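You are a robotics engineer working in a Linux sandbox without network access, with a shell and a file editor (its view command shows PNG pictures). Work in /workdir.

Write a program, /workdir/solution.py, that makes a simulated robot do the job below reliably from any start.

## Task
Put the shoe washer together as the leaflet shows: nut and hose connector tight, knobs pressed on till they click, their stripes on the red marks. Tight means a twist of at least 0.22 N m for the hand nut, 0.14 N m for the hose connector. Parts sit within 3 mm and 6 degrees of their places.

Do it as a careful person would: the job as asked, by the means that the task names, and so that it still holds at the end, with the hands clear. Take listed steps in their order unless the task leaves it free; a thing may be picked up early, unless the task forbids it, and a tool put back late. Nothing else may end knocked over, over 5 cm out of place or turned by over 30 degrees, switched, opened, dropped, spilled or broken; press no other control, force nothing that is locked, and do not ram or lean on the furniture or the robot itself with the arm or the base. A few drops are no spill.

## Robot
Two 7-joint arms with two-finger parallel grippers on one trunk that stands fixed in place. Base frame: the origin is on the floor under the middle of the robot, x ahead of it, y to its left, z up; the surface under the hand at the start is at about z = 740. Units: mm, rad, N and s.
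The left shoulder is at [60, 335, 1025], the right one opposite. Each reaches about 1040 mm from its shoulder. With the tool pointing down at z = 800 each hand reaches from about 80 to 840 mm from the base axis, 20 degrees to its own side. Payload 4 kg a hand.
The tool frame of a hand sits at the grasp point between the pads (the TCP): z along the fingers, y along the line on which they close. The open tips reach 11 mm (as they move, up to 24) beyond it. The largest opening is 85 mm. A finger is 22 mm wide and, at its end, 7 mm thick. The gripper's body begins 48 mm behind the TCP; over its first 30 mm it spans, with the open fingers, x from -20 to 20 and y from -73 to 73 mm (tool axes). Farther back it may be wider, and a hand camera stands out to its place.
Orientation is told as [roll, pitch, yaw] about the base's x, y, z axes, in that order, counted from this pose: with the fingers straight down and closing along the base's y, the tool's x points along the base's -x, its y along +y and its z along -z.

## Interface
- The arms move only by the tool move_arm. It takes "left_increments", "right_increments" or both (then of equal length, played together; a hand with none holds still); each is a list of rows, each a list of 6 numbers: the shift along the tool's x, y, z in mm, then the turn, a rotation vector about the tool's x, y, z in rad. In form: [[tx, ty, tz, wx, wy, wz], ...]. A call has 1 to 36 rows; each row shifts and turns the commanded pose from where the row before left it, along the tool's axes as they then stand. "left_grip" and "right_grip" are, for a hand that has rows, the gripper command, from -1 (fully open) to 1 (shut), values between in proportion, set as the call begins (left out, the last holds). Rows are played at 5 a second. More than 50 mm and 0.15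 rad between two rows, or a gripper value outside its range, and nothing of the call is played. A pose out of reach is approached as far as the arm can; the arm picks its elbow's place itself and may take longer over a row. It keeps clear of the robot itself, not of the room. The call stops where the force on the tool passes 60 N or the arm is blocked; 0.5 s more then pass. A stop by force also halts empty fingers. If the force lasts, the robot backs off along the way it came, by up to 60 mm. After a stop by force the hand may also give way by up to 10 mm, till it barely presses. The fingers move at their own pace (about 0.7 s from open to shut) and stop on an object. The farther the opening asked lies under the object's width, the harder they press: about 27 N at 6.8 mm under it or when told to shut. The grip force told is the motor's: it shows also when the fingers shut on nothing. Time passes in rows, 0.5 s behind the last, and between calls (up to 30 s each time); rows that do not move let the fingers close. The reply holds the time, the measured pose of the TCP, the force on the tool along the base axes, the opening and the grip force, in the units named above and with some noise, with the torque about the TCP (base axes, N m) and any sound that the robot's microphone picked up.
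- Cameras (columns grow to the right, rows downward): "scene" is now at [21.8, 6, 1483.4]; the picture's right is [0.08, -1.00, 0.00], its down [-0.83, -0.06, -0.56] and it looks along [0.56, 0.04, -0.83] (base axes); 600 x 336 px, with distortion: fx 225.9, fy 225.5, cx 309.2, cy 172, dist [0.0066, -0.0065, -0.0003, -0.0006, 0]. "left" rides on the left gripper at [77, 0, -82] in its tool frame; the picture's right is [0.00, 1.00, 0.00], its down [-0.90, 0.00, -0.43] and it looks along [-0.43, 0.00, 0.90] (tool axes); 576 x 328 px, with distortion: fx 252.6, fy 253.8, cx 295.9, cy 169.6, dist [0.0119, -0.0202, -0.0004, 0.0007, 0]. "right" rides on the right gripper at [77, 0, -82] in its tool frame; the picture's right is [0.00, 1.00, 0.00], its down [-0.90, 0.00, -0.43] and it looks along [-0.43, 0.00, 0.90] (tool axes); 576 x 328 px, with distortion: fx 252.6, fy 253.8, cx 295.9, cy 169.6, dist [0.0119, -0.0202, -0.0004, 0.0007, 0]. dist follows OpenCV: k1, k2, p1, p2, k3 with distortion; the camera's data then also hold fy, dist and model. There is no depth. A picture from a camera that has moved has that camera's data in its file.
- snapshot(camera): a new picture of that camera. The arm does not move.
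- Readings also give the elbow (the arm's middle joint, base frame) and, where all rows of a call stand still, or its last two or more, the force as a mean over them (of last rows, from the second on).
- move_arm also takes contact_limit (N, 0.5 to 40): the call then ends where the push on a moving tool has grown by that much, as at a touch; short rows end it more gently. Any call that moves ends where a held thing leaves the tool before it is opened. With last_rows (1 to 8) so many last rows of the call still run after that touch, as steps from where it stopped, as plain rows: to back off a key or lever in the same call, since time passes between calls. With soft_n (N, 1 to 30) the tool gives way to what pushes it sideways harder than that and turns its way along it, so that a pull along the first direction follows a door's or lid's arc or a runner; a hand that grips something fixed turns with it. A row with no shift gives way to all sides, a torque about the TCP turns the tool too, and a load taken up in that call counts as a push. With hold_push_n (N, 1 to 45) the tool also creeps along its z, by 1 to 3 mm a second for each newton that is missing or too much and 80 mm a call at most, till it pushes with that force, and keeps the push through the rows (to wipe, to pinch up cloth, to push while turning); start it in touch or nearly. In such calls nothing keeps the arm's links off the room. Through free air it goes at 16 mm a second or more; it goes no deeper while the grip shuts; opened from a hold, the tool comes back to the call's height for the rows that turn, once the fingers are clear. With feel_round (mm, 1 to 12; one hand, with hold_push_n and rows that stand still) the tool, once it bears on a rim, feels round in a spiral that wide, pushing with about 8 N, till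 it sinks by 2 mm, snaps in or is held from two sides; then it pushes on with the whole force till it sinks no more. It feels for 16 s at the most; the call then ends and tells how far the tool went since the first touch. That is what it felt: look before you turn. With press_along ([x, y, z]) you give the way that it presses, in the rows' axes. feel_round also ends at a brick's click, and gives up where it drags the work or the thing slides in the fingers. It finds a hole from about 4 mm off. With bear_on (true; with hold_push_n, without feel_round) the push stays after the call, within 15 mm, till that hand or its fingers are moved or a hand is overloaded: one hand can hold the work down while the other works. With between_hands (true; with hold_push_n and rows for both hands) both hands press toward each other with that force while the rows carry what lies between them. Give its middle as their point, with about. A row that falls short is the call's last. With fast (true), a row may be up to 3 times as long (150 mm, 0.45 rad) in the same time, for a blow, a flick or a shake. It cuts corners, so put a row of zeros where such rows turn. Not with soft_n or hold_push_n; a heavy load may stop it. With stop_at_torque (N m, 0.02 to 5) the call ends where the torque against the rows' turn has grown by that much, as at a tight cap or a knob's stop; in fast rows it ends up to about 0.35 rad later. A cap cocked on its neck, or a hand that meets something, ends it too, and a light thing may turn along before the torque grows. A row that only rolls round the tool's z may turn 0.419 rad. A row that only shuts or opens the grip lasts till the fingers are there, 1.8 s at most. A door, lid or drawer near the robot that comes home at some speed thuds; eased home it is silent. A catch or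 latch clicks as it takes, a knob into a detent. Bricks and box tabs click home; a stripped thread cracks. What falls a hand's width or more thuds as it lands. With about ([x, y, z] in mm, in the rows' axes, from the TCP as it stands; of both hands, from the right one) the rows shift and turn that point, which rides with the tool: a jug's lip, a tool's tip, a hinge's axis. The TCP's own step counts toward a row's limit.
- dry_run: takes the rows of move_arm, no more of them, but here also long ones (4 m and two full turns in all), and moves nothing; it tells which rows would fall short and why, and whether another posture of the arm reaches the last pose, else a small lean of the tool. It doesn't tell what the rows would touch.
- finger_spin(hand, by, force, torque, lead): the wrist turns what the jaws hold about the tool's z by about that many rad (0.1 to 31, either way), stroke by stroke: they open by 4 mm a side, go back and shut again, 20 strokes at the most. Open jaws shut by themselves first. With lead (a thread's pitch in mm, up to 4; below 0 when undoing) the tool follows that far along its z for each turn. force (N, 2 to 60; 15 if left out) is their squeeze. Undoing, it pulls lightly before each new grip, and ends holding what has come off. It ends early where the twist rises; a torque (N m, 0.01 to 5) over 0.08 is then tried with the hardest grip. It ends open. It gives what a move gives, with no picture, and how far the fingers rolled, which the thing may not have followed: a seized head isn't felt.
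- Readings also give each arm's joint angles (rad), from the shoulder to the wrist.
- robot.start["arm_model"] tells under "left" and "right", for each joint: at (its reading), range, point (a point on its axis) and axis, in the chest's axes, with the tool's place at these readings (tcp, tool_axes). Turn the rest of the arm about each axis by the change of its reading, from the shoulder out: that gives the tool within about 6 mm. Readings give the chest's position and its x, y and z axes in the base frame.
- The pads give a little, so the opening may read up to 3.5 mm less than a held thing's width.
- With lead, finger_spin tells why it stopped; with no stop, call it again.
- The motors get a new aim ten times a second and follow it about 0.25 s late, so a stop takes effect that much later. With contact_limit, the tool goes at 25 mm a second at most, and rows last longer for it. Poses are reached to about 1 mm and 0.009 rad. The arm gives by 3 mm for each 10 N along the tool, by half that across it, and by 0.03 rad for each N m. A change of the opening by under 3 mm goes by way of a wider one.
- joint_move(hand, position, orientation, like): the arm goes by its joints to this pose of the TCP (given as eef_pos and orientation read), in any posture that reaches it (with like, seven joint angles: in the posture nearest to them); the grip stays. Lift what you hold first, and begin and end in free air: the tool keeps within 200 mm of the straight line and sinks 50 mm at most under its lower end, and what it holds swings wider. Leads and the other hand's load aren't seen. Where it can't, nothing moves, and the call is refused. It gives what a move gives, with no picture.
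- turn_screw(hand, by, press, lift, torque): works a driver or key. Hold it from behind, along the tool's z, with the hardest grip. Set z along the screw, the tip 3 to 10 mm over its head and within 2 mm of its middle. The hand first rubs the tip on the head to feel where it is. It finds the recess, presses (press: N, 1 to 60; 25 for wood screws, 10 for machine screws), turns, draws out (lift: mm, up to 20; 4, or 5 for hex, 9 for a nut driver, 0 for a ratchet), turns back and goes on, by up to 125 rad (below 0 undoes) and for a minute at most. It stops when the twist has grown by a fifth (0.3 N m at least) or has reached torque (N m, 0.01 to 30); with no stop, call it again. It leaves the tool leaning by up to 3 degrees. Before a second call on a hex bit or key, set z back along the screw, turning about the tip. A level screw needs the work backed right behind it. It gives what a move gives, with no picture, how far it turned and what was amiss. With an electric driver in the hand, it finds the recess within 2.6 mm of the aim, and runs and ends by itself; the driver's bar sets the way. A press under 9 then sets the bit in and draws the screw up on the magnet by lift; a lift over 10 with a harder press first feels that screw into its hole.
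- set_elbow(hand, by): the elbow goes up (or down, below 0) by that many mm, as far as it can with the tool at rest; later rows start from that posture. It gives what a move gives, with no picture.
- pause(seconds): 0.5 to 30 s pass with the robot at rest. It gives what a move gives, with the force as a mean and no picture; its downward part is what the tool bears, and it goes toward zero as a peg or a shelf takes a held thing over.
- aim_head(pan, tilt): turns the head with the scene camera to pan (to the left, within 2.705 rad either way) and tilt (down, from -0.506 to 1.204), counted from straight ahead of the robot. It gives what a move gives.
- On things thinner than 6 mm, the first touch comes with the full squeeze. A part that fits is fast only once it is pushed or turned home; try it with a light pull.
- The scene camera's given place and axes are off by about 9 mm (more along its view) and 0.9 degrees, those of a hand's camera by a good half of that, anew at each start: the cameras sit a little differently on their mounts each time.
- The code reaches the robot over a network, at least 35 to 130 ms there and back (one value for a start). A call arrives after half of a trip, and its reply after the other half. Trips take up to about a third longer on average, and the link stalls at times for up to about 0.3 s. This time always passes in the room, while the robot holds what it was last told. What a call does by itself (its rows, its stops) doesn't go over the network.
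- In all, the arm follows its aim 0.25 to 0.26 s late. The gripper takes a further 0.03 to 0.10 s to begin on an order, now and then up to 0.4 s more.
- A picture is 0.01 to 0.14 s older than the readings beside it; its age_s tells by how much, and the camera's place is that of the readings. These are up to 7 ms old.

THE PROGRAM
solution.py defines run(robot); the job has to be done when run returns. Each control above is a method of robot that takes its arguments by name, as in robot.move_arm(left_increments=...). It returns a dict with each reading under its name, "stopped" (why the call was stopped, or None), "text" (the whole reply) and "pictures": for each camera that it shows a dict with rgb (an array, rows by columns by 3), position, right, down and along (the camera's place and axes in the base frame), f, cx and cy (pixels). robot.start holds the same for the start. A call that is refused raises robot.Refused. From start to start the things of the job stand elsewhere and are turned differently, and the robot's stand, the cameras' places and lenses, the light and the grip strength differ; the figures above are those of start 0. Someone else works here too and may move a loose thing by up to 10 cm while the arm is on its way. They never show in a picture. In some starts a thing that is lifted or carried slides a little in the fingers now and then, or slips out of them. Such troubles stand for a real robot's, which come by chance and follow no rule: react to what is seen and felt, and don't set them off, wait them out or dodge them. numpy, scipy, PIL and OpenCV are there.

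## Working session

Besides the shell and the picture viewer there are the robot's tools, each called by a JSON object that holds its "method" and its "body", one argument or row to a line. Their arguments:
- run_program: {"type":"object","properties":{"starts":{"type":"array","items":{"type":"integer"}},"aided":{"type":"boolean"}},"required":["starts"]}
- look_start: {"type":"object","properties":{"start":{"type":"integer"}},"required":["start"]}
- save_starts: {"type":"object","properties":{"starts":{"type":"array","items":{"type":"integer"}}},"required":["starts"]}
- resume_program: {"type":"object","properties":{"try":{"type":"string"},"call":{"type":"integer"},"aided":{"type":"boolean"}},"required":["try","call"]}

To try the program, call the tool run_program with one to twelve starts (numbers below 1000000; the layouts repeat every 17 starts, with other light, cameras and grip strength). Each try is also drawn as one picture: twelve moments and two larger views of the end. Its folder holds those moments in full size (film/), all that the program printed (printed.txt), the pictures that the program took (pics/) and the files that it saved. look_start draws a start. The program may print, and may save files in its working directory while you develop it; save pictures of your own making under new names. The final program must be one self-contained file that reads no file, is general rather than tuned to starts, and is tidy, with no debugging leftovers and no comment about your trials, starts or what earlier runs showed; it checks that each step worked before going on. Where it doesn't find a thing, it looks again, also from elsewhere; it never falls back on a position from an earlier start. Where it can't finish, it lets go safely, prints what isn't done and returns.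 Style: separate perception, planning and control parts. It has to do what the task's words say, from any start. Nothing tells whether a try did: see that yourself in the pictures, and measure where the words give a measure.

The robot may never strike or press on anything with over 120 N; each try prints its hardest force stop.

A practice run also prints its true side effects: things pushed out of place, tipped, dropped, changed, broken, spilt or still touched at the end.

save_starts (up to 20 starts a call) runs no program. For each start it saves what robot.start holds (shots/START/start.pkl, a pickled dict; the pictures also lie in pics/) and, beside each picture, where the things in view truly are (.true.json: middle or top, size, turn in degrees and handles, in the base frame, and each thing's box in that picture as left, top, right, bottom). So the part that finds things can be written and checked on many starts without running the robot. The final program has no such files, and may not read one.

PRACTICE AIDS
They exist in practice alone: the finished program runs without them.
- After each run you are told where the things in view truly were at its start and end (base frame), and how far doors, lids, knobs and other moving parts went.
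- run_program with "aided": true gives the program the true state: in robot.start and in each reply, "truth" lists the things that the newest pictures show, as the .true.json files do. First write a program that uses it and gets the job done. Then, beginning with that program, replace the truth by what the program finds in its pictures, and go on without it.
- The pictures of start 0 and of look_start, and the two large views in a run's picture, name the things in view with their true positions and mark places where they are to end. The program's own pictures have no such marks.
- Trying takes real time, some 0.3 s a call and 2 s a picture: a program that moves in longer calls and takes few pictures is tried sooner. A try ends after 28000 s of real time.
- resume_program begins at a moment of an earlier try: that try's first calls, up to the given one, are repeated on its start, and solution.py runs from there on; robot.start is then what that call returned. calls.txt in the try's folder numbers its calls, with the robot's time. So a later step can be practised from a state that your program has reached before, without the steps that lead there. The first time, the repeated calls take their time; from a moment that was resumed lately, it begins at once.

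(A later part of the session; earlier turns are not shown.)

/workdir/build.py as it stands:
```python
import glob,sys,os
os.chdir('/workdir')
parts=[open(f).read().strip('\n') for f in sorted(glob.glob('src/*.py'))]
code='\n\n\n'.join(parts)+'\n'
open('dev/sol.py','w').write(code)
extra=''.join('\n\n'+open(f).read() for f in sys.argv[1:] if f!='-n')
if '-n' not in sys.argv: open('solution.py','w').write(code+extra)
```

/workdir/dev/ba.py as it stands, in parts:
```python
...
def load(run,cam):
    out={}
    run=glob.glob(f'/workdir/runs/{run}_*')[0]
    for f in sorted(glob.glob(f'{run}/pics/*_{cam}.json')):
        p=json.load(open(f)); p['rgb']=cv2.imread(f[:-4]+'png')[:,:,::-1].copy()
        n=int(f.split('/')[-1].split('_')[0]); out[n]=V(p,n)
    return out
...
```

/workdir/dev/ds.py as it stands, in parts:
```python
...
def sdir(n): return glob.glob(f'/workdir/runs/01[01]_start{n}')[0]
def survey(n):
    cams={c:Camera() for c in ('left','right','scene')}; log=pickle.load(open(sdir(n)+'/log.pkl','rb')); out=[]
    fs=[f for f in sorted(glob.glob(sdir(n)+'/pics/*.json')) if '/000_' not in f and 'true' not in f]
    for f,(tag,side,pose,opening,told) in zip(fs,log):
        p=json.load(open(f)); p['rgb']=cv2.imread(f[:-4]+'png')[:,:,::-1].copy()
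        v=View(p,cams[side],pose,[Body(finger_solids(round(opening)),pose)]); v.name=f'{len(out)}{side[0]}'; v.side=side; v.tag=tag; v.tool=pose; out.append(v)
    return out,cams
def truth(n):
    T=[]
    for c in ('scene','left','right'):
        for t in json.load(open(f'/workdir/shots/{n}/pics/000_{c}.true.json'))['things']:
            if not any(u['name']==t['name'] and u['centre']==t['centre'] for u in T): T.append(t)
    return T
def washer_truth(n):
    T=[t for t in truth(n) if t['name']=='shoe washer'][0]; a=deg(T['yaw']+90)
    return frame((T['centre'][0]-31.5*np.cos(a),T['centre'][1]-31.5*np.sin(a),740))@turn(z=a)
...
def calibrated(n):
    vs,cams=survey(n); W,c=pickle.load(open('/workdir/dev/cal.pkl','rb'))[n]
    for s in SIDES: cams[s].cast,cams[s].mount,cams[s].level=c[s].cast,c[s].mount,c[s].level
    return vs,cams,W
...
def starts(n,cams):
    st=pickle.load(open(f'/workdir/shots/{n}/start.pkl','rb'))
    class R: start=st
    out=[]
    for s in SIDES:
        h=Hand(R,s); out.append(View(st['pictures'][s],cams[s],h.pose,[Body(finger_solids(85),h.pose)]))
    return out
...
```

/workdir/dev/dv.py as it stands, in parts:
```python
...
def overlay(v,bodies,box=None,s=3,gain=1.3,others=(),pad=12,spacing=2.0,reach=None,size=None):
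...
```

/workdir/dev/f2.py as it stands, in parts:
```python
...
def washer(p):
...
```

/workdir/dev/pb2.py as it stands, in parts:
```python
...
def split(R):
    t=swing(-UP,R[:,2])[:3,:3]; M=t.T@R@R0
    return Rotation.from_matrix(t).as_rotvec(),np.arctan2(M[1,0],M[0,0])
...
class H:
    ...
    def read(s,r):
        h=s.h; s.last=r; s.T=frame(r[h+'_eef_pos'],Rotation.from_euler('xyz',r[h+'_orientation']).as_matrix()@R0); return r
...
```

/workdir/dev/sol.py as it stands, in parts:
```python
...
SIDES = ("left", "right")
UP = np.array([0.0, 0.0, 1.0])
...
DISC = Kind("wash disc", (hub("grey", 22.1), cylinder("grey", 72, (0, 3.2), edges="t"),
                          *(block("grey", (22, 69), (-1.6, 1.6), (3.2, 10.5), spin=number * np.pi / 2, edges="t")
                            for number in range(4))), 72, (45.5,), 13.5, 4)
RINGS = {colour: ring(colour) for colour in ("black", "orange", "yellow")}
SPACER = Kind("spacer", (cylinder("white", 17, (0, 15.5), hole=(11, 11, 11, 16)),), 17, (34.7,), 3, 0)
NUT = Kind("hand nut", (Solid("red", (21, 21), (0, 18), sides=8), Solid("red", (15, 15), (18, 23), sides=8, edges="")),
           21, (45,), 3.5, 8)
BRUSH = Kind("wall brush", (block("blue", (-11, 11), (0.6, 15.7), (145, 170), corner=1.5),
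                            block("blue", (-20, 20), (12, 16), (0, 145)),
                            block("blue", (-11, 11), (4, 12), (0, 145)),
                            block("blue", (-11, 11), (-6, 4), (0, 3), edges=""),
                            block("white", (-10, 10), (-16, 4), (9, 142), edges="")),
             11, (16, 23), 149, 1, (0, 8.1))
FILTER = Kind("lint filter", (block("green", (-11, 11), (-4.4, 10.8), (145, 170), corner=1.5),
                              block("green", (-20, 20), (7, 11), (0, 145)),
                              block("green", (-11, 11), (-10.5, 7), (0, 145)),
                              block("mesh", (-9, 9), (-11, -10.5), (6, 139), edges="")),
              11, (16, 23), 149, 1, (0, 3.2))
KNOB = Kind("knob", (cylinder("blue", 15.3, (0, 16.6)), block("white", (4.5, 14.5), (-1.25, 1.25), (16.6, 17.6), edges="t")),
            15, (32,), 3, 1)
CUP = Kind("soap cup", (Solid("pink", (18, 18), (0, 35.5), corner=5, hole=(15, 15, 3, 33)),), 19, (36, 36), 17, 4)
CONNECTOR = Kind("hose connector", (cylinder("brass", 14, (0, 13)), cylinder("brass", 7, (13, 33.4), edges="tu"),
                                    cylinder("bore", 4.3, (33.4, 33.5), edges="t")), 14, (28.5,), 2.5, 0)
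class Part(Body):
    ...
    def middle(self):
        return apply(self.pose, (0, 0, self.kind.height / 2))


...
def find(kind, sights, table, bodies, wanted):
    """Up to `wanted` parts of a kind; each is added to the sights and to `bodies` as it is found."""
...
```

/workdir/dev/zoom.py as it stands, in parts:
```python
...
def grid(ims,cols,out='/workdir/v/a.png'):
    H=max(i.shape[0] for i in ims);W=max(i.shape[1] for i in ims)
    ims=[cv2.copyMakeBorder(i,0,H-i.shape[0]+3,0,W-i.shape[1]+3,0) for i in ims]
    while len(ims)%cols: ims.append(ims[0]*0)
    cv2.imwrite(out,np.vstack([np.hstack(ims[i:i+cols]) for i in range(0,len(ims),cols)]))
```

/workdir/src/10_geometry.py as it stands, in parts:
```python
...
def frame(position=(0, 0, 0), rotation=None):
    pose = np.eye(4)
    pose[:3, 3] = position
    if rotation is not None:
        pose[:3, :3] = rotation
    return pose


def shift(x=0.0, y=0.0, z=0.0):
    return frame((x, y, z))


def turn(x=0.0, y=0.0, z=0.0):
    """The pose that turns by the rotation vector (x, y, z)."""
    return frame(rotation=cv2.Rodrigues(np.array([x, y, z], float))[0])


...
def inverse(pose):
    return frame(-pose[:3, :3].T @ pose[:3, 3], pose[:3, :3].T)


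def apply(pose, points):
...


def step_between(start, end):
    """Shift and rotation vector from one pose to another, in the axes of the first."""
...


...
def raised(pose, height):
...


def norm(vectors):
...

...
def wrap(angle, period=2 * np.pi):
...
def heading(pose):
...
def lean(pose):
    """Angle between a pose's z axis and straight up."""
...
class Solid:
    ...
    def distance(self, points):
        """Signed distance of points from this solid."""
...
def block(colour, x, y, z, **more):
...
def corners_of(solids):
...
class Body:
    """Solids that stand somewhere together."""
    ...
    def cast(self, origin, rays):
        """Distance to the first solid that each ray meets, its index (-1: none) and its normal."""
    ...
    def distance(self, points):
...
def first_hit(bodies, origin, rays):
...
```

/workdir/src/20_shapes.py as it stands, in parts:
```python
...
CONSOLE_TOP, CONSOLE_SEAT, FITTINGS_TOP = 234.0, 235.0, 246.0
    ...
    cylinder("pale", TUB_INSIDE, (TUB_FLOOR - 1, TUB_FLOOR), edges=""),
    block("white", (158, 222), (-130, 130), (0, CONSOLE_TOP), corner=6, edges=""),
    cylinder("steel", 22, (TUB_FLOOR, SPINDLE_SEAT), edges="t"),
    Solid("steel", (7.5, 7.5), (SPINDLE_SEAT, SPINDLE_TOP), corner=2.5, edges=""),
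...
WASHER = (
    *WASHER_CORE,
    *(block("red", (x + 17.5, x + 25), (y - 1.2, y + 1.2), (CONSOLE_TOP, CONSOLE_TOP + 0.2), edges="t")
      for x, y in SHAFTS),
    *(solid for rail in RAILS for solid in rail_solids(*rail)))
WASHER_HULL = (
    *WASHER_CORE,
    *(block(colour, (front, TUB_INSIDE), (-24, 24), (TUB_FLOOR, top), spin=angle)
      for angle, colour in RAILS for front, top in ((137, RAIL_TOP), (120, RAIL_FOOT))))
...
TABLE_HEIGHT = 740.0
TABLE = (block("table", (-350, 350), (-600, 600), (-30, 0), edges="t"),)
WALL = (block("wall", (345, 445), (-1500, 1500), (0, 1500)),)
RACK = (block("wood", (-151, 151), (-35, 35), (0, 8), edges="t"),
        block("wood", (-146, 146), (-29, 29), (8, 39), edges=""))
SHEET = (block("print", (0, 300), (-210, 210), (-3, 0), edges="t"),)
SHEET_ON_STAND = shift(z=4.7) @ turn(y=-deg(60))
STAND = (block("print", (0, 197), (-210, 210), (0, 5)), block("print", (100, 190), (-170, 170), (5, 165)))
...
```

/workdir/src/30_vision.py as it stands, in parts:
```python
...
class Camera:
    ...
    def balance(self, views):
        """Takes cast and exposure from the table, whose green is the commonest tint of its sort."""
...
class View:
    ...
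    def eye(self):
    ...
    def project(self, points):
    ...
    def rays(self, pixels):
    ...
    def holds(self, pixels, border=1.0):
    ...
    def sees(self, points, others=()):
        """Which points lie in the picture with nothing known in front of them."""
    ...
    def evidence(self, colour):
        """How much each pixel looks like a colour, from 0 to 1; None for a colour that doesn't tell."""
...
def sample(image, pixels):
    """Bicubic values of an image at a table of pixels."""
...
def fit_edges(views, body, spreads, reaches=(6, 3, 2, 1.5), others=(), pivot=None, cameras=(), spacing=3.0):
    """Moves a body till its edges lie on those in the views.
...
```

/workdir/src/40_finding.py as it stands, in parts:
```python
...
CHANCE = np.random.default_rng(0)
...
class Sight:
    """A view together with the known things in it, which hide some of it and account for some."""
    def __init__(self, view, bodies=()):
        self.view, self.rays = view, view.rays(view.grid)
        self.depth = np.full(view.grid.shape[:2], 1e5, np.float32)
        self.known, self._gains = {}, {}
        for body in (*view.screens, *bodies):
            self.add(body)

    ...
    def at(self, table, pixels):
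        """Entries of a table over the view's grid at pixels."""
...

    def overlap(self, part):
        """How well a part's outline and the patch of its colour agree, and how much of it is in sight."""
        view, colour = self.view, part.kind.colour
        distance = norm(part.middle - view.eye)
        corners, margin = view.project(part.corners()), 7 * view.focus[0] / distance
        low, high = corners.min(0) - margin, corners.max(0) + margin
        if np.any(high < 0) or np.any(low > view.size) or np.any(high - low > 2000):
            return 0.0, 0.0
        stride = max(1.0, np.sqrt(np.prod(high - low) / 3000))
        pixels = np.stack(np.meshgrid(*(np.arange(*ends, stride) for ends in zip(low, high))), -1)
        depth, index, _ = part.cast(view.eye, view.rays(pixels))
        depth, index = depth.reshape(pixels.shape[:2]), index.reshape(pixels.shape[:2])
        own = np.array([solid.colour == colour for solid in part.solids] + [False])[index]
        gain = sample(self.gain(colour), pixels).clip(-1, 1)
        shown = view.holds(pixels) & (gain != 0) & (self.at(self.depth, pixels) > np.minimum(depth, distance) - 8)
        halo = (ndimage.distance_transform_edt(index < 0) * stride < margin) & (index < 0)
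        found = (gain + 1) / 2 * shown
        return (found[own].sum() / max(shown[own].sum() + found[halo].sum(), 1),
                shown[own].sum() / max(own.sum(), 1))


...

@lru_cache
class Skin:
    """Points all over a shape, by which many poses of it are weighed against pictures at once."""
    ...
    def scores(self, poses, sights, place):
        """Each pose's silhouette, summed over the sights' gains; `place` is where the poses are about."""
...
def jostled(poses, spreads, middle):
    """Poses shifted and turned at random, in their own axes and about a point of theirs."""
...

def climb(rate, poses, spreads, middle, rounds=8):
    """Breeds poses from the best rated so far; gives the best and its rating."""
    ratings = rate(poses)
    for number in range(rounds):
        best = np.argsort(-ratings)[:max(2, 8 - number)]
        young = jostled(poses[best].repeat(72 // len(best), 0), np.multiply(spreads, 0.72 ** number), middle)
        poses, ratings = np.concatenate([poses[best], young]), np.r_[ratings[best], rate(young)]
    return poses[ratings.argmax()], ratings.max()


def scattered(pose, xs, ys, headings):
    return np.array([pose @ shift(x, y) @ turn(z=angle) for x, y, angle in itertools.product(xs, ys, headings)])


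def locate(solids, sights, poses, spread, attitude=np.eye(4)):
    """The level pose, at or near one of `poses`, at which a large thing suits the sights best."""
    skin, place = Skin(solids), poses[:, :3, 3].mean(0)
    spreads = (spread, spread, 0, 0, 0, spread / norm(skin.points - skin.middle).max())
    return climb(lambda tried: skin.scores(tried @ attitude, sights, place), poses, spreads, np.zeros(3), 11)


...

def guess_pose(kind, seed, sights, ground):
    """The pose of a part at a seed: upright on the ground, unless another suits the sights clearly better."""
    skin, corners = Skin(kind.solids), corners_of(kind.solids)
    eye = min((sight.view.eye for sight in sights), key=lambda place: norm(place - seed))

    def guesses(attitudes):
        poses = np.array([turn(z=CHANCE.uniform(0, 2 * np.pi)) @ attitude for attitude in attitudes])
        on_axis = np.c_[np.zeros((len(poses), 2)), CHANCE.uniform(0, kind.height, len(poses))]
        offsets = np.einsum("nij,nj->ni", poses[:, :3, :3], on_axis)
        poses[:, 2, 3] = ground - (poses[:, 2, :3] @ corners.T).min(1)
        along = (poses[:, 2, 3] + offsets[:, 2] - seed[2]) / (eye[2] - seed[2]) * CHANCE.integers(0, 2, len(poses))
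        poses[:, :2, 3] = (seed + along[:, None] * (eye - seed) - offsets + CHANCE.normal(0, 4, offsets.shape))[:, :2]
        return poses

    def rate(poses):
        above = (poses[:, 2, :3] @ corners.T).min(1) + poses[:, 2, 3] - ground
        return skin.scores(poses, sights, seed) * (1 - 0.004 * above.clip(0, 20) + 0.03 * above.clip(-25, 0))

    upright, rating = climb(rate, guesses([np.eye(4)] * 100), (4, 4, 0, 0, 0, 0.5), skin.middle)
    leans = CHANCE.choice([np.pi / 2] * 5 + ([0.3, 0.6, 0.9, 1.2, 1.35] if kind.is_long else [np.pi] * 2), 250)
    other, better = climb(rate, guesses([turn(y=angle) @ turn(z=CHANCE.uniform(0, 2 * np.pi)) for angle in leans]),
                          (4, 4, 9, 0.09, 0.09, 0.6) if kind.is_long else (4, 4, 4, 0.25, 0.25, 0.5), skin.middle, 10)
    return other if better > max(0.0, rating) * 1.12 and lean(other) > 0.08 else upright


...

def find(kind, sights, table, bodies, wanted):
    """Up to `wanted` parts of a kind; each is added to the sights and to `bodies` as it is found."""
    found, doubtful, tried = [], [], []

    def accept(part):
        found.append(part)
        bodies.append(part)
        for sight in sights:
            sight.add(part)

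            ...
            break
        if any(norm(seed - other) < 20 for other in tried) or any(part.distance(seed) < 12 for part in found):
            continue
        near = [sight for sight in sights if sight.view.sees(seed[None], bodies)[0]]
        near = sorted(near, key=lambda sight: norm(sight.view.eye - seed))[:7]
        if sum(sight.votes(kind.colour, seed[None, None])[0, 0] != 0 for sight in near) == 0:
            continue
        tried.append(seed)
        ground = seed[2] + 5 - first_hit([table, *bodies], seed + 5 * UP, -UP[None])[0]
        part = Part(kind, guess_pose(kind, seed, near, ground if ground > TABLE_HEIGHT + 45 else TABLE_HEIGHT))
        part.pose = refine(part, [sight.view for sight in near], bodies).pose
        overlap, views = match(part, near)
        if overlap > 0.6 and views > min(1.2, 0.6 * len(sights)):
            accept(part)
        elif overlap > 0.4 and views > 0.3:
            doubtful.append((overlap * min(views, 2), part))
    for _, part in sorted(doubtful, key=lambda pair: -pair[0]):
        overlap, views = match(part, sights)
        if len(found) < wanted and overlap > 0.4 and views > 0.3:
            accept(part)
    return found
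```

```bash
cd /workdir; python3 - <<'E'
s=open('src/20_shapes.py').read()
s=s.replace('''    block("white", (158, 222), (-130, 130), (0, CONSOLE_TOP), corner=6, edges=""),
''','''    block("casing", (158, 222), (-130, 130), (0, CONSOLE_TOP - 3), corner=6, edges=""),
    block("white", (158, 222), (-130, 130), (CONSOLE_TOP - 3, CONSOLE_TOP), corner=6, edges=""),
''')
open('src/20_shapes.py','w').write(s)
E
cat >> src/40_finding.py <<'E'


LEVEL = (1, 1, 0.002, 1e-5, 1e-5, 0.006)    # spreads, for each mm, of a thing that stands on the table


def locate_washer(views, near=None):
    """The washer's rough pose, anywhere before the robot or near a known place, and its rating."""
    if near is None:
        poses = scattered(shift(z=TABLE_HEIGHT), range(300, 750, 45), range(-270, 271, 45), np.arange(12) * np.pi / 6)
    else:
        poses = scattered(near, (-70, -35, 0, 35, 70), (-70, -35, 0, 35, 70), np.arange(24) * np.pi / 12)
    sights = [Sight(view) for view in views]
    pose = locate(WASHER_HULL, sights, poses, 18)[0]
    return max((locate(WASHER_HULL, sights, np.array([pose @ turn(z=angle)]), 10) for angle in (0, np.pi)),
               key=lambda found: found[1])


def calibrate(views, washer):
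    """Learns how a camera sits from its views of the washer, and fits the washer's pose."""
    camera, tries = views[0].camera, []
    for depth in (0, -10, 10, -20, 20):
        camera.mount = shift(z=depth)
        fit = fit_edges(views, Body(WASHER, washer), np.multiply(LEVEL, 8), (12, 8, 5, 3, 2, 1.5), cameras=[camera], spacing=5)
        tries.append((fit, camera.mount))
        if fit.share > 0.9:
            break
    fit, camera.mount = max(tries, key=lambda done: done[0].share)
    return fit_edges(views, Body(WASHER, fit.pose), np.multiply(LEVEL, 3), (2, 1.5), cameras=[camera])


def find_furniture(sights, washer):
    """The table, and the wall, the leaflet and the racks, which are added to the sights."""
    level = frame(washer[:3, 3])
    table = Body(TABLE, locate(TABLE, sights, scattered(level, range(-100, 251, 50), range(-250, 251, 50), (0,)), 25)[0])
    table.pose = fit_edges([sight.view for sight in sights], table, np.multiply(LEVEL, 10), (12, 6, 3),
                           [Body(WASHER_HULL, washer)], spacing=12).pose
    furniture = []

    def add(*bodies):
        for body in bodies:
            furniture.append(body)
            for sight in sights:
                sight.add(body)

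    add(Body(WALL, table.pose))
    poses = scattered(table.pose, range(-50, 200, 40), range(-400, 401, 50), (-0.3, 0, 0.3))
    stand = locate(SHEET, sights, poses, 20, SHEET_ON_STAND)[0]
    add(Body(SHEET, stand @ SHEET_ON_STAND), Body(STAND, stand))
    for side in (1, -1):
        poses = scattered(table.pose, range(-200, 201, 50), side * np.arange(0, 570, 25), (-0.3, 0, 0.3))
        add(Body(RACK, locate(RACK, sights, poses[table.distance(apply_each(poses, (0, 0, 0))) < 1], 12)[0]))
    return table, furniture
E
sed -i 's/poses\[table.distance(apply_each(poses, (0, 0, 0))) < 1\]/poses/' src/40_finding.py
python3 build.py -n; cd dev; cat > p2.py <<'E'
from ds import *
import sys
ims=[];out={}
for n in map(int,sys.argv[1].split(',')) if len(sys.argv)>1 else range(17):
    vs,cams=survey(n); W=washer_truth(n); st=starts(n,cams); t=time.time()
    for s,v in zip(SIDES,st): cams[s].balance([v])
    P,r=locate_washer(st); tub=[v for v in vs if v.tag=='tub']
    P,r=locate_washer(tub[:3]+st[:1],P); row=[step_between(W,P)[[0,1,5]]*(1,1,57.3),round(r,2),round(time.time()-t,1)]
    for s in SIDES:
        f=calibrate([v for v in tub if v.side==s],P); P=f.pose; row+=[step_between(W,P)[[0,1,5]]*(1,1,57.3),round(f.share,2),step_between(np.eye(4),cams[s].mount)[2].round(1)]
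    row+=[round(time.time()-t,1)]
    vs=[v for v in vs if v.tag=='survey']
    for s in SIDES: cams[s].balance([v for v in vs if v.side==s])
    S=[Sight(v,[Body(WASHER_HULL,P)]) for v in vs]; row+=[round(time.time()-t,1)]
    table,fur=find_furniture(S,P)
    print(n,*row,round(time.time()-t,1),*[np.r_[b.pose[:2,3]-W[:2,3],np.degrees(heading(b.pose))].round(0) for b in (table,*fur[2:])])
    out[n]=(P,cams,table,fur)
pickle.dump(out,open('fur.pkl','wb'))
E
python3 p2.py
```

```text
0 [ 3.36 -3.51 -0.92] 12.32 1.3 [-0.45 -0.01 -0.47] 0.99 6.8 [-0.26 -0.25  0.17] 0.98 0.3 2.3 3.1 7.0 [140. 100.   0.] [255. 367.   1.] [-18. 415.   0.] [ -40. -409.   -1.]
1 [-0.15 -0.96 -0.47] 12.99 1.1 [-0.12 -0.12 -0.25] 0.98 -5.2 [-0.24 -0.07  0.7 ] 0.98 10.1 2.0 2.7 6.1 [156.  89.   0.] [347. 392.  -7.] [ -1. 404.   0.] [   3. -458.    2.]
2 [-2.39  0.78  1.68] 12.95 0.9 [-0.13 -0.1   0.7 ] 0.99 10.5 [-0.27 -0.14  0.53] 0.98 -5.2 1.8 2.4 5.4 [163. 113.   0.] [300. 493.  -4.] [ 12. 429.   0.] [   5. -404.    1.]
3 [ 2.6  -4.62  1.32] 10.21 0.9 [-0.29 -0.25 -0.09] 0.98 6.1 [-0.18 -0.15  0.4 ] 0.98 -11.0 1.8 2.5 5.5 [152. 106.   0.] [300. 418.   5.] [ 15. 414.   0.] [  -7. -410.    0.]
4 [ 0.98 -1.08  0.69] 12.46 0.9 [ 0.38 -0.16  0.17] 0.97 5.3 [ 0.47 -0.12  0.21] 0.98 -1.3 1.8 2.4 5.9 [152.  89.  -0.] [282. 414.  -0.] [  1. 398.   0.] [  -9. -413.   -2.]
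5 [ 4.07 -1.37 -0.7 ] 12.86 1.1 [ 0.46  0.39 -0.59] 0.99 -5.7 [ 0.5   0.43 -0.49] 0.98 1.8 2.1 2.8 6.0 [137.  99.  -0.] [259. 462.  -3.] [-22. 416.   1.] [ -14. -412.   -1.]
6 [ 5.09 -2.74  0.5 ] 12.63 1.0 [-0.7  -0.04 -0.13] 0.99 1.6 [-0.58 -0.1   0.21] 0.98 -1.9 1.9 2.6 5.8 [141. 100.   0.] [271. 389.   3.] [-29. 414.   1.] [ -18. -417.    0.]
7 [ 1.05 -1.67  0.25] 11.96 1.0 [-0.8  -0.47 -0.06] 0.98 1.9 [-0.82 -0.43  0.14] 0.98 -3.4 2.0 2.6 5.7 [173. 114.   0.] [282. 459.   1.] [ 14. 428.   1.] [  14. -402.    1.]
8 [-0.03  2.43 -0.18] 11.7 1.2 [-0.61 -0.24 -0.87] 0.97 -0.8 [-0.48 -0.12  0.22] 0.97 8.6 2.2 3.0 6.2 [140.  95.  -0.] [279. 363.  -7.] [-21. 409.  -0.] [ -21. -420.   -0.]
9 [ 0.09 -0.35 -0.  ] 12.0 1.0 [-0.27 -0.89  0.73] 0.99 2.9 [-0.48 -0.73  0.12] 1.0 9.6 1.9 2.6 5.7 [93. 98.  0.] [217. 425.   3.] [-48. 403.  -2.] [ -95. -417.   -0.]
10 [ 1.06 -1.18 -1.03] 13.35 1.2 [-0.02  0.11 -0.63] 0.97 3.6 [ 0.11  0.14 -0.03] 0.98 -3.1 2.2 2.9 6.0 [116.  86.  -0.] [226. 421.  -5.] [-38. 401.  -0.] [ -42. -432.    1.]
11 [-4.01 -1.28  1.95] 10.48 1.0 [ 0.32  0.35 -0.74] 0.98 0.7 [ 0.3   0.5  -0.33] 0.98 10.2 1.9 2.5 6.2 [139.  73.  -0.] [291. 428.   2.] [-34. 390.  -2.] [ -20. -428.    0.]
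12 [ 0.21 -3.44  0.11] 11.23 1.0 [-0.53  0.82  0.39] 0.99 5.5 [-0.36  0.77  0.48] 0.98 4.9 1.9 2.7 6.0 [161.  70.  -0.] [277. 391.   4.] [  3. 421.   0.] [   0. -409.   -0.]
13 [  -2.52   -1.25 -179.71] 9.92 0.9 [ -0.29  -0.09 179.16] 0.94 5.7 [ -0.28   0.05 179.97] 0.91 2.1 1.7 2.4 5.5 [119.  92.  -0.] [259. 445.  -5.] [-38. 407.   0.] [ -39. -425.    1.]
14 [1.06 1.67 1.65] 12.1 0.9 [-0.42 -0.04 -0.49] 0.99 -6.5 [-0.39  0.01  0.12] 0.98 6.7 1.7 2.5 5.7 [141. 100.  -0.] [287. 427.  -4.] [-20. 413.  -1.] [ -17. -417.    1.]
15 [ 0.48 -1.04 -0.98] 11.06 0.9 [ 0.15 -0.44 -0.16] 0.99 3.6 [ 0.01 -0.56  0.23] 0.99 12.3 1.8 2.4 5.6 [131. 100.  -0.] [292. 440.   1.] [-52. 415.   0.] [ -32. -416.    0.]
16 [4.74 0.9  1.28] 11.38 1.0 [0.63 0.24 0.35] 0.98 -6.5 [0.74 0.22 0.6 ] 0.98 13.3 2.0 2.8 6.4 [157.  88.   0.] [302. 380.  -4.] [ -1. 408.   1.] [  -2. -423.    1.]
```

```bash
cd /workdir/dev; cat >> ds.py <<'E'
NAMES={'spindle spacer':'spacer'}
def truths(n):
    txt=open(sdir(n)+'/printed.txt').read(); T=truth(n); return T
ORDER=((BRUSH,6),(FILTER,2),(RINGS['black'],1),(RINGS['orange'],1),(RINGS['yellow'],1),(DISC,1),(NUT,1),(CUP,1),(CONNECTOR,1),(KNOB,2),(SPACER,2))
E
cat > p3.py <<'E'
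from ds import *
import sys,os
fur=pickle.load(open('fur.pkl','rb')); out=pickle.load(open('parts.pkl','rb')) if os.path.exists('parts.pkl') else {}
for n in map(int,sys.argv[1].split(',')) if len(sys.argv)>1 else range(17):
    vs,cams,W=calibrated(n); vs=[v for v in vs if v.tag=='survey']; table,F=fur[n][2:]; t=time.time()
    bodies=[Body(WASHER_HULL,W),*F]; S=[Sight(v,bodies) for v in vs]; T=truth(n); row=[]; allp=[]
    for kind,count in ORDER:
        t0=time.time(); ps_=find(kind,S,table,bodies,count); allp+=ps_
        if len(ps_)<count: row.append(f'MISSING {kind.name}')
        for p in ps_:
            S2=[Sight(v,[b for b in bodies if b is not p]) for v in vs if v.sees(p.middle[None])[0]] if 0 else None
            c=[u for u in T if NAMES.get(u['name'],u['name'])==kind.name]
            if c:
                u=min(c,key=lambda u:norm(u['centre']-p.middle)); e=norm(p.middle-u['centre']); dy=wrap(np.degrees(heading(p.pose))-u['yaw'],360/kind.symmetry) if kind.symmetry and not u['tilt'] else 0
                dl=np.degrees(lean(p.pose))-u['tilt']
                if e>2 or abs(dy)>4 or abs(dl)>3: row.append(f"{kind.name[:8]}@{p.middle.round().astype(int).tolist()} e{e:.1f} y{dy:.0f} l{dl:.0f}/{u['tilt']}")
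            elif lean(p.pose)>.01: row.append(f'{kind.name} lean {lean(p.pose):.2f}')
    print(n,round(time.time()-t,1),row); out[n]=[(p.kind.name,p.pose) for p in allp]
pickle.dump(out,open('parts.pkl','wb'))
E
python3 p3.py 0,1,3,4,11
```

```text
0 16.2 ['wall bru@[275, -426, 831] e22.0 y30 l10/0', 'yellow b@[291, -239, 755] e0.3 y-38 l0/0', 'wash dis@[349, 255, 761] e8.1 y13 l157/0', 'hand nut@[621, 325, 745] e5.5 y4 l179/0', 'soap cup@[448, -326, 757] e0.7 y-1 l180/0', 'knob lean 3.10', 'knob lean 3.09', 'spacer@[761, 37, 748] e330.9 y0 l180/0', 'spacer@[382, 320, 757] e141.7 y0 l101/0']
1 20.0 ['wall bru@[535, 415, 825] e10.0 y-0 l0/0', 'wall bru@[419, -416, 825] e10.0 y0 l0/0', 'lint fil@[769, -254, 825] e9.9 y-148 l0/0', 'black br@[439, -230, 755] e1.3 y6 l0/0', 'orange b@[567, -257, 755] e1.9 y-37 l0/0', 'yellow b@[313, -263, 755] e1.0 y12 l0/0', 'hand nut lean 3.13', 'knob lean 3.12', 'knob lean 3.10', 'spacer@[743, 279, 757] e162.3 y0 l118/0', 'spacer@[748, 590, 770] e377.3 y0 l126/0']
3 16.8 ['wall bru@[785, 382, 779] e10.9 y0 l36/65', 'wall bru@[454, -383, 825] e1.5 y-5 l0/0', 'wall bru@[640, -527, 825] e0.5 y-4 l0/0', 'wall bru@[633, -284, 825] e3.5 y-3 l0/0', 'lint fil@[643, -383, 825] e8.0 y171 l0/0', 'black br@[552, -292, 755] e0.6 y7 l0/0', 'orange b@[767, -315, 755] e1.0 y-9 l0/0', 'hand nut lean 3.12', 'knob lean 3.12', 'knob lean 3.07', 'spacer@[832, 269, 760] e192.3 y0 l77/0', 'spacer@[832, 192, 756] e115.7 y0 l80/0']
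4 13.7 ['wall bru@[676, -222, 753] e2.3 y0 l-0/90', 'wall bru@[592, 181, 763] e77.1 y0 l12/90', 'wall bru@[577, 258, 754] e2.1 y0 l1/90', 'yellow b@[325, -224, 755] e0.7 y9 l0/0', 'wash dis@[343, 265, 755] e0.5 y-24 l0/0', 'hand nut lean 3.12', 'knob lean 3.13', 'knob lean 3.12', 'spacer@[304, 510, 747] e1.0 y0 l176/0', 'spacer@[434, 231, 747] e1.2 y0 l178/0']
11 13.8 ['wall bru@[539, 684, 753] e2.1 y0 l-0/90', 'wall bru@[576, -200, 817] e8.5 y12 l5/0', 'wall bru@[422, 822, 818] e66.8 y0 l-51/90', 'black br@[542, -68, 755] e0.6 y12 l0/0', 'yellow b@[423, -75, 755] e0.7 y-5 l0/0', 'hand nut lean 3.10', 'knob lean 3.10', 'knob lean 3.11', 'spacer@[831, 475, 756] e67.4 y0 l117/0', 'spacer@[776, 438, 747] e2.0 y0 l179/0']
```

```bash
cd /workdir; python3 - <<'E'
s=open('src/40_finding.py').read()
a=s.index('    def overlap(self, part):'); b=s.index('@lru_cache\nclass Skin')
s=s[:a]+'''    def compare(self, part):
        """A part's outline against the patch of its colour: overlap, share in sight and area gained."""
        view, colour = self.view, part.kind.colour
        distance = norm(part.middle - view.eye)
        corners, margin = view.project(part.corners()), 7 * view.focus[0] / distance
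        low, high = corners.min(0) - margin, corners.max(0) + margin
        if np.any(high < 0) or np.any(low > view.size) or np.any(high - low > 1500):
            return 0.0, 0.0, 0.0
        stride = max(1.0, np.sqrt(np.prod(high - low) / 4000))
        pixels = np.stack(np.meshgrid(*(np.arange(*ends, stride) for ends in zip(low, high))), -1)
        depth, index = (table.reshape(pixels.shape[:2]) for table in part.cast(view.eye, view.rays(pixels))[:2])
        own = np.array([solid.colour == colour for solid in part.solids] + [False])[index]
        halo = (ndimage.distance_transform_edt(index < 0) * stride < margin) & (index < 0)
        free = view.holds(pixels) & (self.at(self.depth, pixels) > np.minimum(depth, distance) - 8)
        shown = free & (sample(self.gain(colour), pixels) != 0)
        found = sample(view.evidence(colour), pixels).clip(0, 1)
        joint = shown[own].sum() + (found * np.where(shown, 1, 0.3 * free))[halo].sum()
        return (found[own & shown].sum() / max(joint, 1), shown[own].sum() / max(own.sum(), 1),
                (2 * found - 1)[own & shown].sum() * stride ** 2)


@dataclass
class Match:
    overlap: float      # of a part's outline and the patch of its colour, from 0 to 1
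    views: float        # how many full views of it the sights add up to
    gain: float         # rises with each pixel that the pose accounts for, to compare poses by


def match(part, sights, place=None):
    overlaps, shares, gains = np.array([sight.compare(part) for sight in sights] + [(0, 0, 0)]).T
    scales = [norm(sight.view.eye - (part.middle if place is None else place)) / sight.view.focus[0] for sight in sights]
    return Match(overlaps @ shares ** 2 / max(shares @ shares, 1e-6), shares.sum(), gains[:-1] @ np.square(scales))


'''+s[b:]
a=s.index('def climb('); b=s.index('def scattered')
s=s[:a]+'''def climb(rate, poses, spreads, middle, chains=16, rounds=9):
    """Improves the best rated poses by trial, dropping the laggards; gives three, the best first."""
    ratings = rate(poses)
    for number in range(rounds):
        best = np.argsort(-ratings)[:max(3, int(chains * 0.72 ** number))]
        poses, ratings, brood = poses[best], ratings[best], max(5, 60 // len(best))
        young = jostled(poses.repeat(brood, 0), np.multiply(spreads, 0.75 ** number), middle)
        poses = np.concatenate([poses[:, None], young.reshape(len(best), brood, 4, 4)], 1)
        ratings = np.c_[ratings, rate(young).reshape(len(best), brood)]
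        poses, ratings = poses[np.arange(len(best)), ratings.argmax(1)], ratings.max(1)
    return poses[np.argsort(-ratings)], np.sort(ratings)[::-1]


'''+s[b:]
s=s.replace('''    return climb(lambda tried: skin.scores(tried @ attitude, sights, place), poses, spreads, np.zeros(3), 11)
''','''    poses, ratings = climb(lambda tried: skin.scores(tried @ attitude, sights, place), poses, spreads, np.zeros(3), 10, 10)
    return poses[0], ratings[0]
''')
a=s.index('def guess_pose('); b=s.index('def find(')
s=s[:a]+'''def rough_poses(kind, seed, sights, ground):
    """Likely poses of a part at a seed: upright on the ground, and lying or leaning."""
    skin, corners = Skin(kind.solids), corners_of(kind.solids)
    eye = min((sight.view.eye for sight in sights), key=lambda place: norm(place - seed))

    def heights(poses):
        return (poses[:, 2, :3] @ corners.T).min(1) + poses[:, 2, 3] - ground

    def guesses(leans):
        angles = np.c_[CHANCE.uniform(0, 2 * np.pi, len(leans)), leans, CHANCE.uniform(0, 2 * np.pi, len(leans))]
        poses = np.tile(np.eye(4), (len(leans), 1, 1))
        poses[:, :3, :3] = Rotation.from_euler("ZYZ", angles).as_matrix()
        poses[:, 2, 3] -= heights(poses)
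        offsets = poses[:, :3, 2] * CHANCE.uniform(0, kind.height, (len(leans), 1))
        along = (poses[:, 2, 3] + offsets[:, 2] - seed[2]) / (eye[2] - seed[2]) * CHANCE.integers(0, 2, len(leans))
        poses[:, :2, 3] = (seed + along[:, None] * (eye - seed) - offsets + CHANCE.normal(0, 4, offsets.shape))[:, :2]
        return poses

    def rate(poses):
        above = heights(poses)
        return skin.scores(poses, sights, seed) * (1 - 0.004 * above.clip(0, 25) + 0.03 * above.clip(-25, 0))

    if not kind.is_long:
        return [climb(rate, guesses(np.zeros(60)), (4, 4, 0, 0, 0, 0.4), skin.middle, 4, 7)[0][0],
                climb(rate, guesses(np.full(100, np.pi / 2)), (4, 4, 4, 0.2, 0.2, 0.4), skin.middle, 8, 7)[0][0]]
    found = []
    for leans, spreads in ((np.zeros(100), (3, 3, 5, 0, 0, 0.4)),
                           (CHANCE.choice([0.3, 0.6, 0.9, 1.2, 1.4] + [np.pi / 2] * 4, 500), (4, 4, 12, 0.1, 0.1, 0.4))):
        found.append((*(best[0] for best in climb(rate, guesses(leans), spreads, skin.middle, 12, 7)), spreads))
    poses = []
    for pose, rating, spreads in found:
        if rating >= 0.85 * max(other[1] for other in found):
            # The outline tells little of the roll round the long axis, or of which end is which.
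            pivot, ends = shift(*skin.middle), (0, np.pi) if lean(pose) > 0.9 else (0,)
            variants = np.array([pose @ pivot @ turn(y=end) @ turn(z=roll) @ inverse(pivot)
                                 for end in ends for roll in np.arange(10) * np.pi / 5])
            poses += list(climb(rate, variants, np.multiply(spreads, 0.6), skin.middle, 20)[0])
    return poses


def refine(part, views, others=(), reaches=(4, 2, 1.5)):
    """Fits a part's edges; one that stands upright stays so, and on the table if it is there."""
    if lean(part.pose) > 0.01:
        return fit_edges(views, part, (4, 4, 4, 0.1, 0.1, 0.1), reaches, others, frame(part.middle))
    on_table = abs(part.pose[2, 3] - TABLE_HEIGHT) < 5
    start = raised(part.pose, TABLE_HEIGHT - part.pose[2, 3]) if on_table else part.pose
    return fit_edges(views, Part(part.kind, start), (4, 4, 0.01 if on_table else 4, 1e-5, 1e-5, 0.2), reaches, others)


def estimate(kind, seed, sights, bodies):
    """The part that best accounts for the sights at a seed; upright unless it is clearly not."""
    ground = seed[2] + 5 - first_hit(bodies, seed + 5 * UP, -UP[None])[0]
    best, rating = None, -np.inf
    for pose in rough_poses(kind, seed, sights, ground if ground > TABLE_HEIGHT + 45 else TABLE_HEIGHT):
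        fit = refine(Part(kind, pose), [sight.view for sight in sights], bodies)
        gain = match(Part(kind, fit.pose), sights, seed).gain * (1 + 0.5 * fit.share) * (1.12 if lean(pose) < 0.01 else 1)
        if gain > rating:
            best, rating = Part(kind, fit.pose), gain
    return best


def collides(part, bodies):
    """Whether a part would be deep inside one of the bodies."""
    core = apply(part.pose, Skin(part.solids).points)
    return any(np.mean(body.distance(core) < -2) > 0.3 for body in bodies)


'''+s[b:]
a=s.index('        ground = seed[2] + 5 - first_hit([table'); b=s.index('    return found\n\n\nLEVEL')
s=s[:a]+'''        part = estimate(kind, seed, near, bodies)
        if part is None or collides(part, bodies):
            continue
        agreement = match(part, near)
        if agreement.overlap > 0.62 and agreement.views > min(1.2, 0.6 * len(sights)):
            accept(part)
        elif agreement.overlap > 0.4 and agreement.views > 0.3:
            doubtful.append((agreement.overlap * min(agreement.views, 2), part))
    for _, part in sorted(doubtful, key=lambda pair: -pair[0]):
        agreement = match(part, sights)
        if len(found) < wanted and agreement.overlap > 0.4 and agreement.views > 0.3:
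            accept(part)
'''+s[b:]
s=s.replace('''    add(Body(SHEET, stand @ SHEET_ON_STAND), Body(STAND, stand))
''','''    sheet = fit_edges([sight.view for sight in sights], Body(SHEET, stand @ SHEET_ON_STAND), np.multiply(LEVEL, 10),
                      (12, 8, 4, 3), [Body(WASHER_HULL, washer)], frame(stand[:3, 3]), spacing=8).pose
    add(Body(SHEET, sheet), Body(STAND, sheet @ inverse(SHEET_ON_STAND)))
''')
s=s.replace('''        self.known, self._gains = {}, {}
''','''        self.known, self._gains = {}, {}
''')
s=s.replace('''        found.append(part)
        bodies.append(part)
''','''        found.append(part); part.m=match(part,sights) #DEBUG
        bodies.append(part)
''')
open('src/40_finding.py','w').write(s)
s=open('dev/p2.py').read()
s=s.replace("    S=[Sight(v,","    P=max((P,P@turn(z=np.pi)),key=lambda p:Skin(WASHER_HULL).scores(p[None],[Sight(v) for v in vs],P[:3,3]))\n    S=[Sight(v,")
open('dev/p2.py','w').write(s)
s=open('dev/p3.py').read()
s=s.replace("if kind.symmetry and not u['tilt']","if kind.is_long and not u['tilt']").replace("if e>2 or","if p.m.overlap<.62 or p.m.views<1.5 or e>3 or").replace("""/{u['tilt']}")""","""/{u['tilt']} m{p.m.overlap:.2f}/{p.m.views:.1f}")""").replace("elif lean(p.pose)>.01: row.append(f'{kind.name} lean {lean(p.pose):.2f}')","elif lean(p.pose)>.01 or p.m.overlap<.62: row.append(f'{kind.name} lean {lean(p.pose):.2f} m{p.m.overlap:.2f}')")
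open('dev/p3.py','w').write(s)
E
python3 build.py -n; cd dev; python3 p2.py | cut -c1-4,100- ; python3 p3.py 0,1,3,4,11
```

```text
0 [ .8 [140. 100.   0.] [255. 359.   1.] [-35. 416.   1.] [ -44. -409.    1.]
1 [- 5.1 [156.  89.   0.] [293. 384.   0.] [  3. 406.  -0.] [   2. -457.    1.]
2 [- 5.0 [163. 113.   0.] [292. 481.  -2.] [-15. 426.   1.] [   2. -402.    1.]
3 [ 5.0 [152. 106.   0.] [284. 441.  -1.] [ 16. 416.  -0.] [  -7. -408.    0.]
4 [ 5.0 [152.  89.  -0.] [276. 382.   4.] [-31. 397.   0.] [  -8. -412.   -2.]
5 [ 5.1 [137. 102.  -0.] [258. 453.  -3.] [-42. 417.   0.] [ -27. -413.   -0.]
6 [ 4.9 [141. 100.   0.] [271. 379.   2.] [-22. 416.   1.] [ -23. -415.    1.]
7 [-5.4 [173. 114.   0.] [282. 449.   1.] [ 15. 429.  -0.] [  11. -402.    0.]
8 [ .5 [140.  95.  -0.] [268. 356.  -5.] [-17. 411.   0.] [ -21. -420.   -0.]
9 [-0 [93. 98.  0.] [212. 412.   4.] [-56. 405.  -4.] [ -84. -416.    1.]
10 [ 5.8 [116.  86.  -0.] [225. 412.  -5.] [-46. 401.   0.] [ -45. -431.    1.]
11 [ 5.6 [138.  87.  -0.] [267. 393.  -2.] [-33. 390.  -1.] [ -22. -428.    0.]
12 [5.6 [161. 106.   0.] [277. 381.   3.] [ -1. 422.   2.] [  -0. -409.    1.]
13 [.1 1.6 3.0 5.7 [119.  92.   0.] [238. 458.  -5.] [-59. 408.  -0.] [ -58. -423.    1.]
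14 [ [140. 100.  -0.] [267. 435.  -2.] [-16. 414.  -1.] [ -23. -415.    2.]
15 [ 5.9 [131. 100.  -0.] [280. 439.  -4.] [-47. 414.   1.] [ -55. -417.    1.]
16 [7.  94.   0.] [286. 388.  -3.] [-20. 409.   0.] [ -15. -422.    1.]
0 16.9 ['MISSING wall brush', 'wall bru@[282, -420, 827] e15.1 y-5 l9/0 m0.76/1.2', 'spacer@[761, 37, 748] e330.9 y0 l0/0 m0.61/4.0', 'spacer@[493, 232, 748] e0.4 y0 l0/0 m0.57/6.0']
1 19.5 ['MISSING wall brush', 'wall bru@[419, -416, 834] e1.3 y1 l0/0 m0.55/2.6', 'spacer@[455, 264, 748] e0.9 y0 l0/0 m0.59/5.7', 'spacer@[583, 251, 752] e4.1 y0 l154/0 m0.59/6.1']
3 19.5 ['MISSING wall brush', 'wall bru@[782, 382, 772] e16.1 y0 l33/65 m0.74/3.9', 'wall bru@[454, -383, 825] e1.7 y-7 l0/0 m0.67/3.2', 'wall bru@[640, -526, 825] e0.5 y-1 l0/0 m0.61/5.0', 'knob lean 0.00 m0.62', 'spacer@[579, 220, 748] e0.9 y0 l0/0 m0.57/7.7', 'spacer@[843, 78, 748] e1.0 y0 l0/0 m0.59/4.2']
4 14.8 ['wall bru@[314, -399, 825] e10.3 y1 l0/0 m0.73/1.4', 'spacer@[726, 609, 768] e434.2 y0 l109/0 m0.65/2.1']
11 13.9 ['wall bru@[627, 455, 823] e2.1 y-1 l0/0 m0.55/4.8', 'wall bru@[403, 846, 812] e79.0 y0 l-56/90 m0.50/1.1', 'spacer@[776, 437, 748] e1.2 y0 l0/0 m0.61/6.4', 'spacer@[857, 796, 762] e367.2 y0 l111/0 m0.68/2.2']
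```

```bash
cd /workdir/dev; cat >> ds.py <<'E'
KINDS={k.name:k for k,_ in ORDER}
def world(n):
    vs,cams,W=calibrated(n); table,F=pickle.load(open('/workdir/dev/fur.pkl','rb'))[n][2:]
    parts=[Part(KINDS[k],p) for k,p in pickle.load(open('/workdir/dev/parts.pkl','rb')).get(n,[])]
    return vs,W,table,F,parts
def crops(vs,c,bodies,r=110,size=300,maxn=8):
    c=np.array(c,float); out=[]
    for v in sorted(vs,key=lambda v:norm(v.eye-c)):
        p=v.project(c)
        if v.holds(p,-10) and len(out)<maxn:
            h=int(r*253/norm(v.eye-c)); x,y=p.astype(int); out.append(overlay(v,bodies,(x-h,y-h,x+h,y+h),size=size,gain=1.4))
    return out
E
python3 -c "
from ds import *
ims=[]
for n in (0,1,3,4,11):
    vs,W,table,F,parts=world(n); vs=[v for v in vs if v.tag=='survey']
    for u in truth(n):
        e=min(norm(p.middle-u['centre']) for p in parts)
        if e>6 and u['name']!='shoe washer':
            print(n,u['name'],u['centre'],u['tilt']); c=crops(vs,u['centre'],parts,size=210,maxn=7); ims+=c+[c[0]*0]*(7-len(c))
grid(ims,7)"
```

```text
0 wall brush [415.0, 527.0, 825.0] 0
0 wall brush [325.0, 496.0, 825.0] 0
0 wall brush [581.0, 200.0, 825.0] 0
0 wall brush [290.0, -410.0, 835.0] 0
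1 wall brush [676.0, 422.0, 825.0] 0
3 wall brush [433.0, 490.0, 825.0] 0
3 wall brush [585.0, 432.0, 825.0] 0
3 wall brush [780.0, 385.0, 788.0] 65
4 wall brush [315.0, -397.0, 835.0] 0
4 spindle spacer [434.0, 231.0, 748.0] 0
11 wall brush [438.0, 803.0, 756.0] 90
11 spindle spacer [692.0, 405.0, 748.0] 0
```

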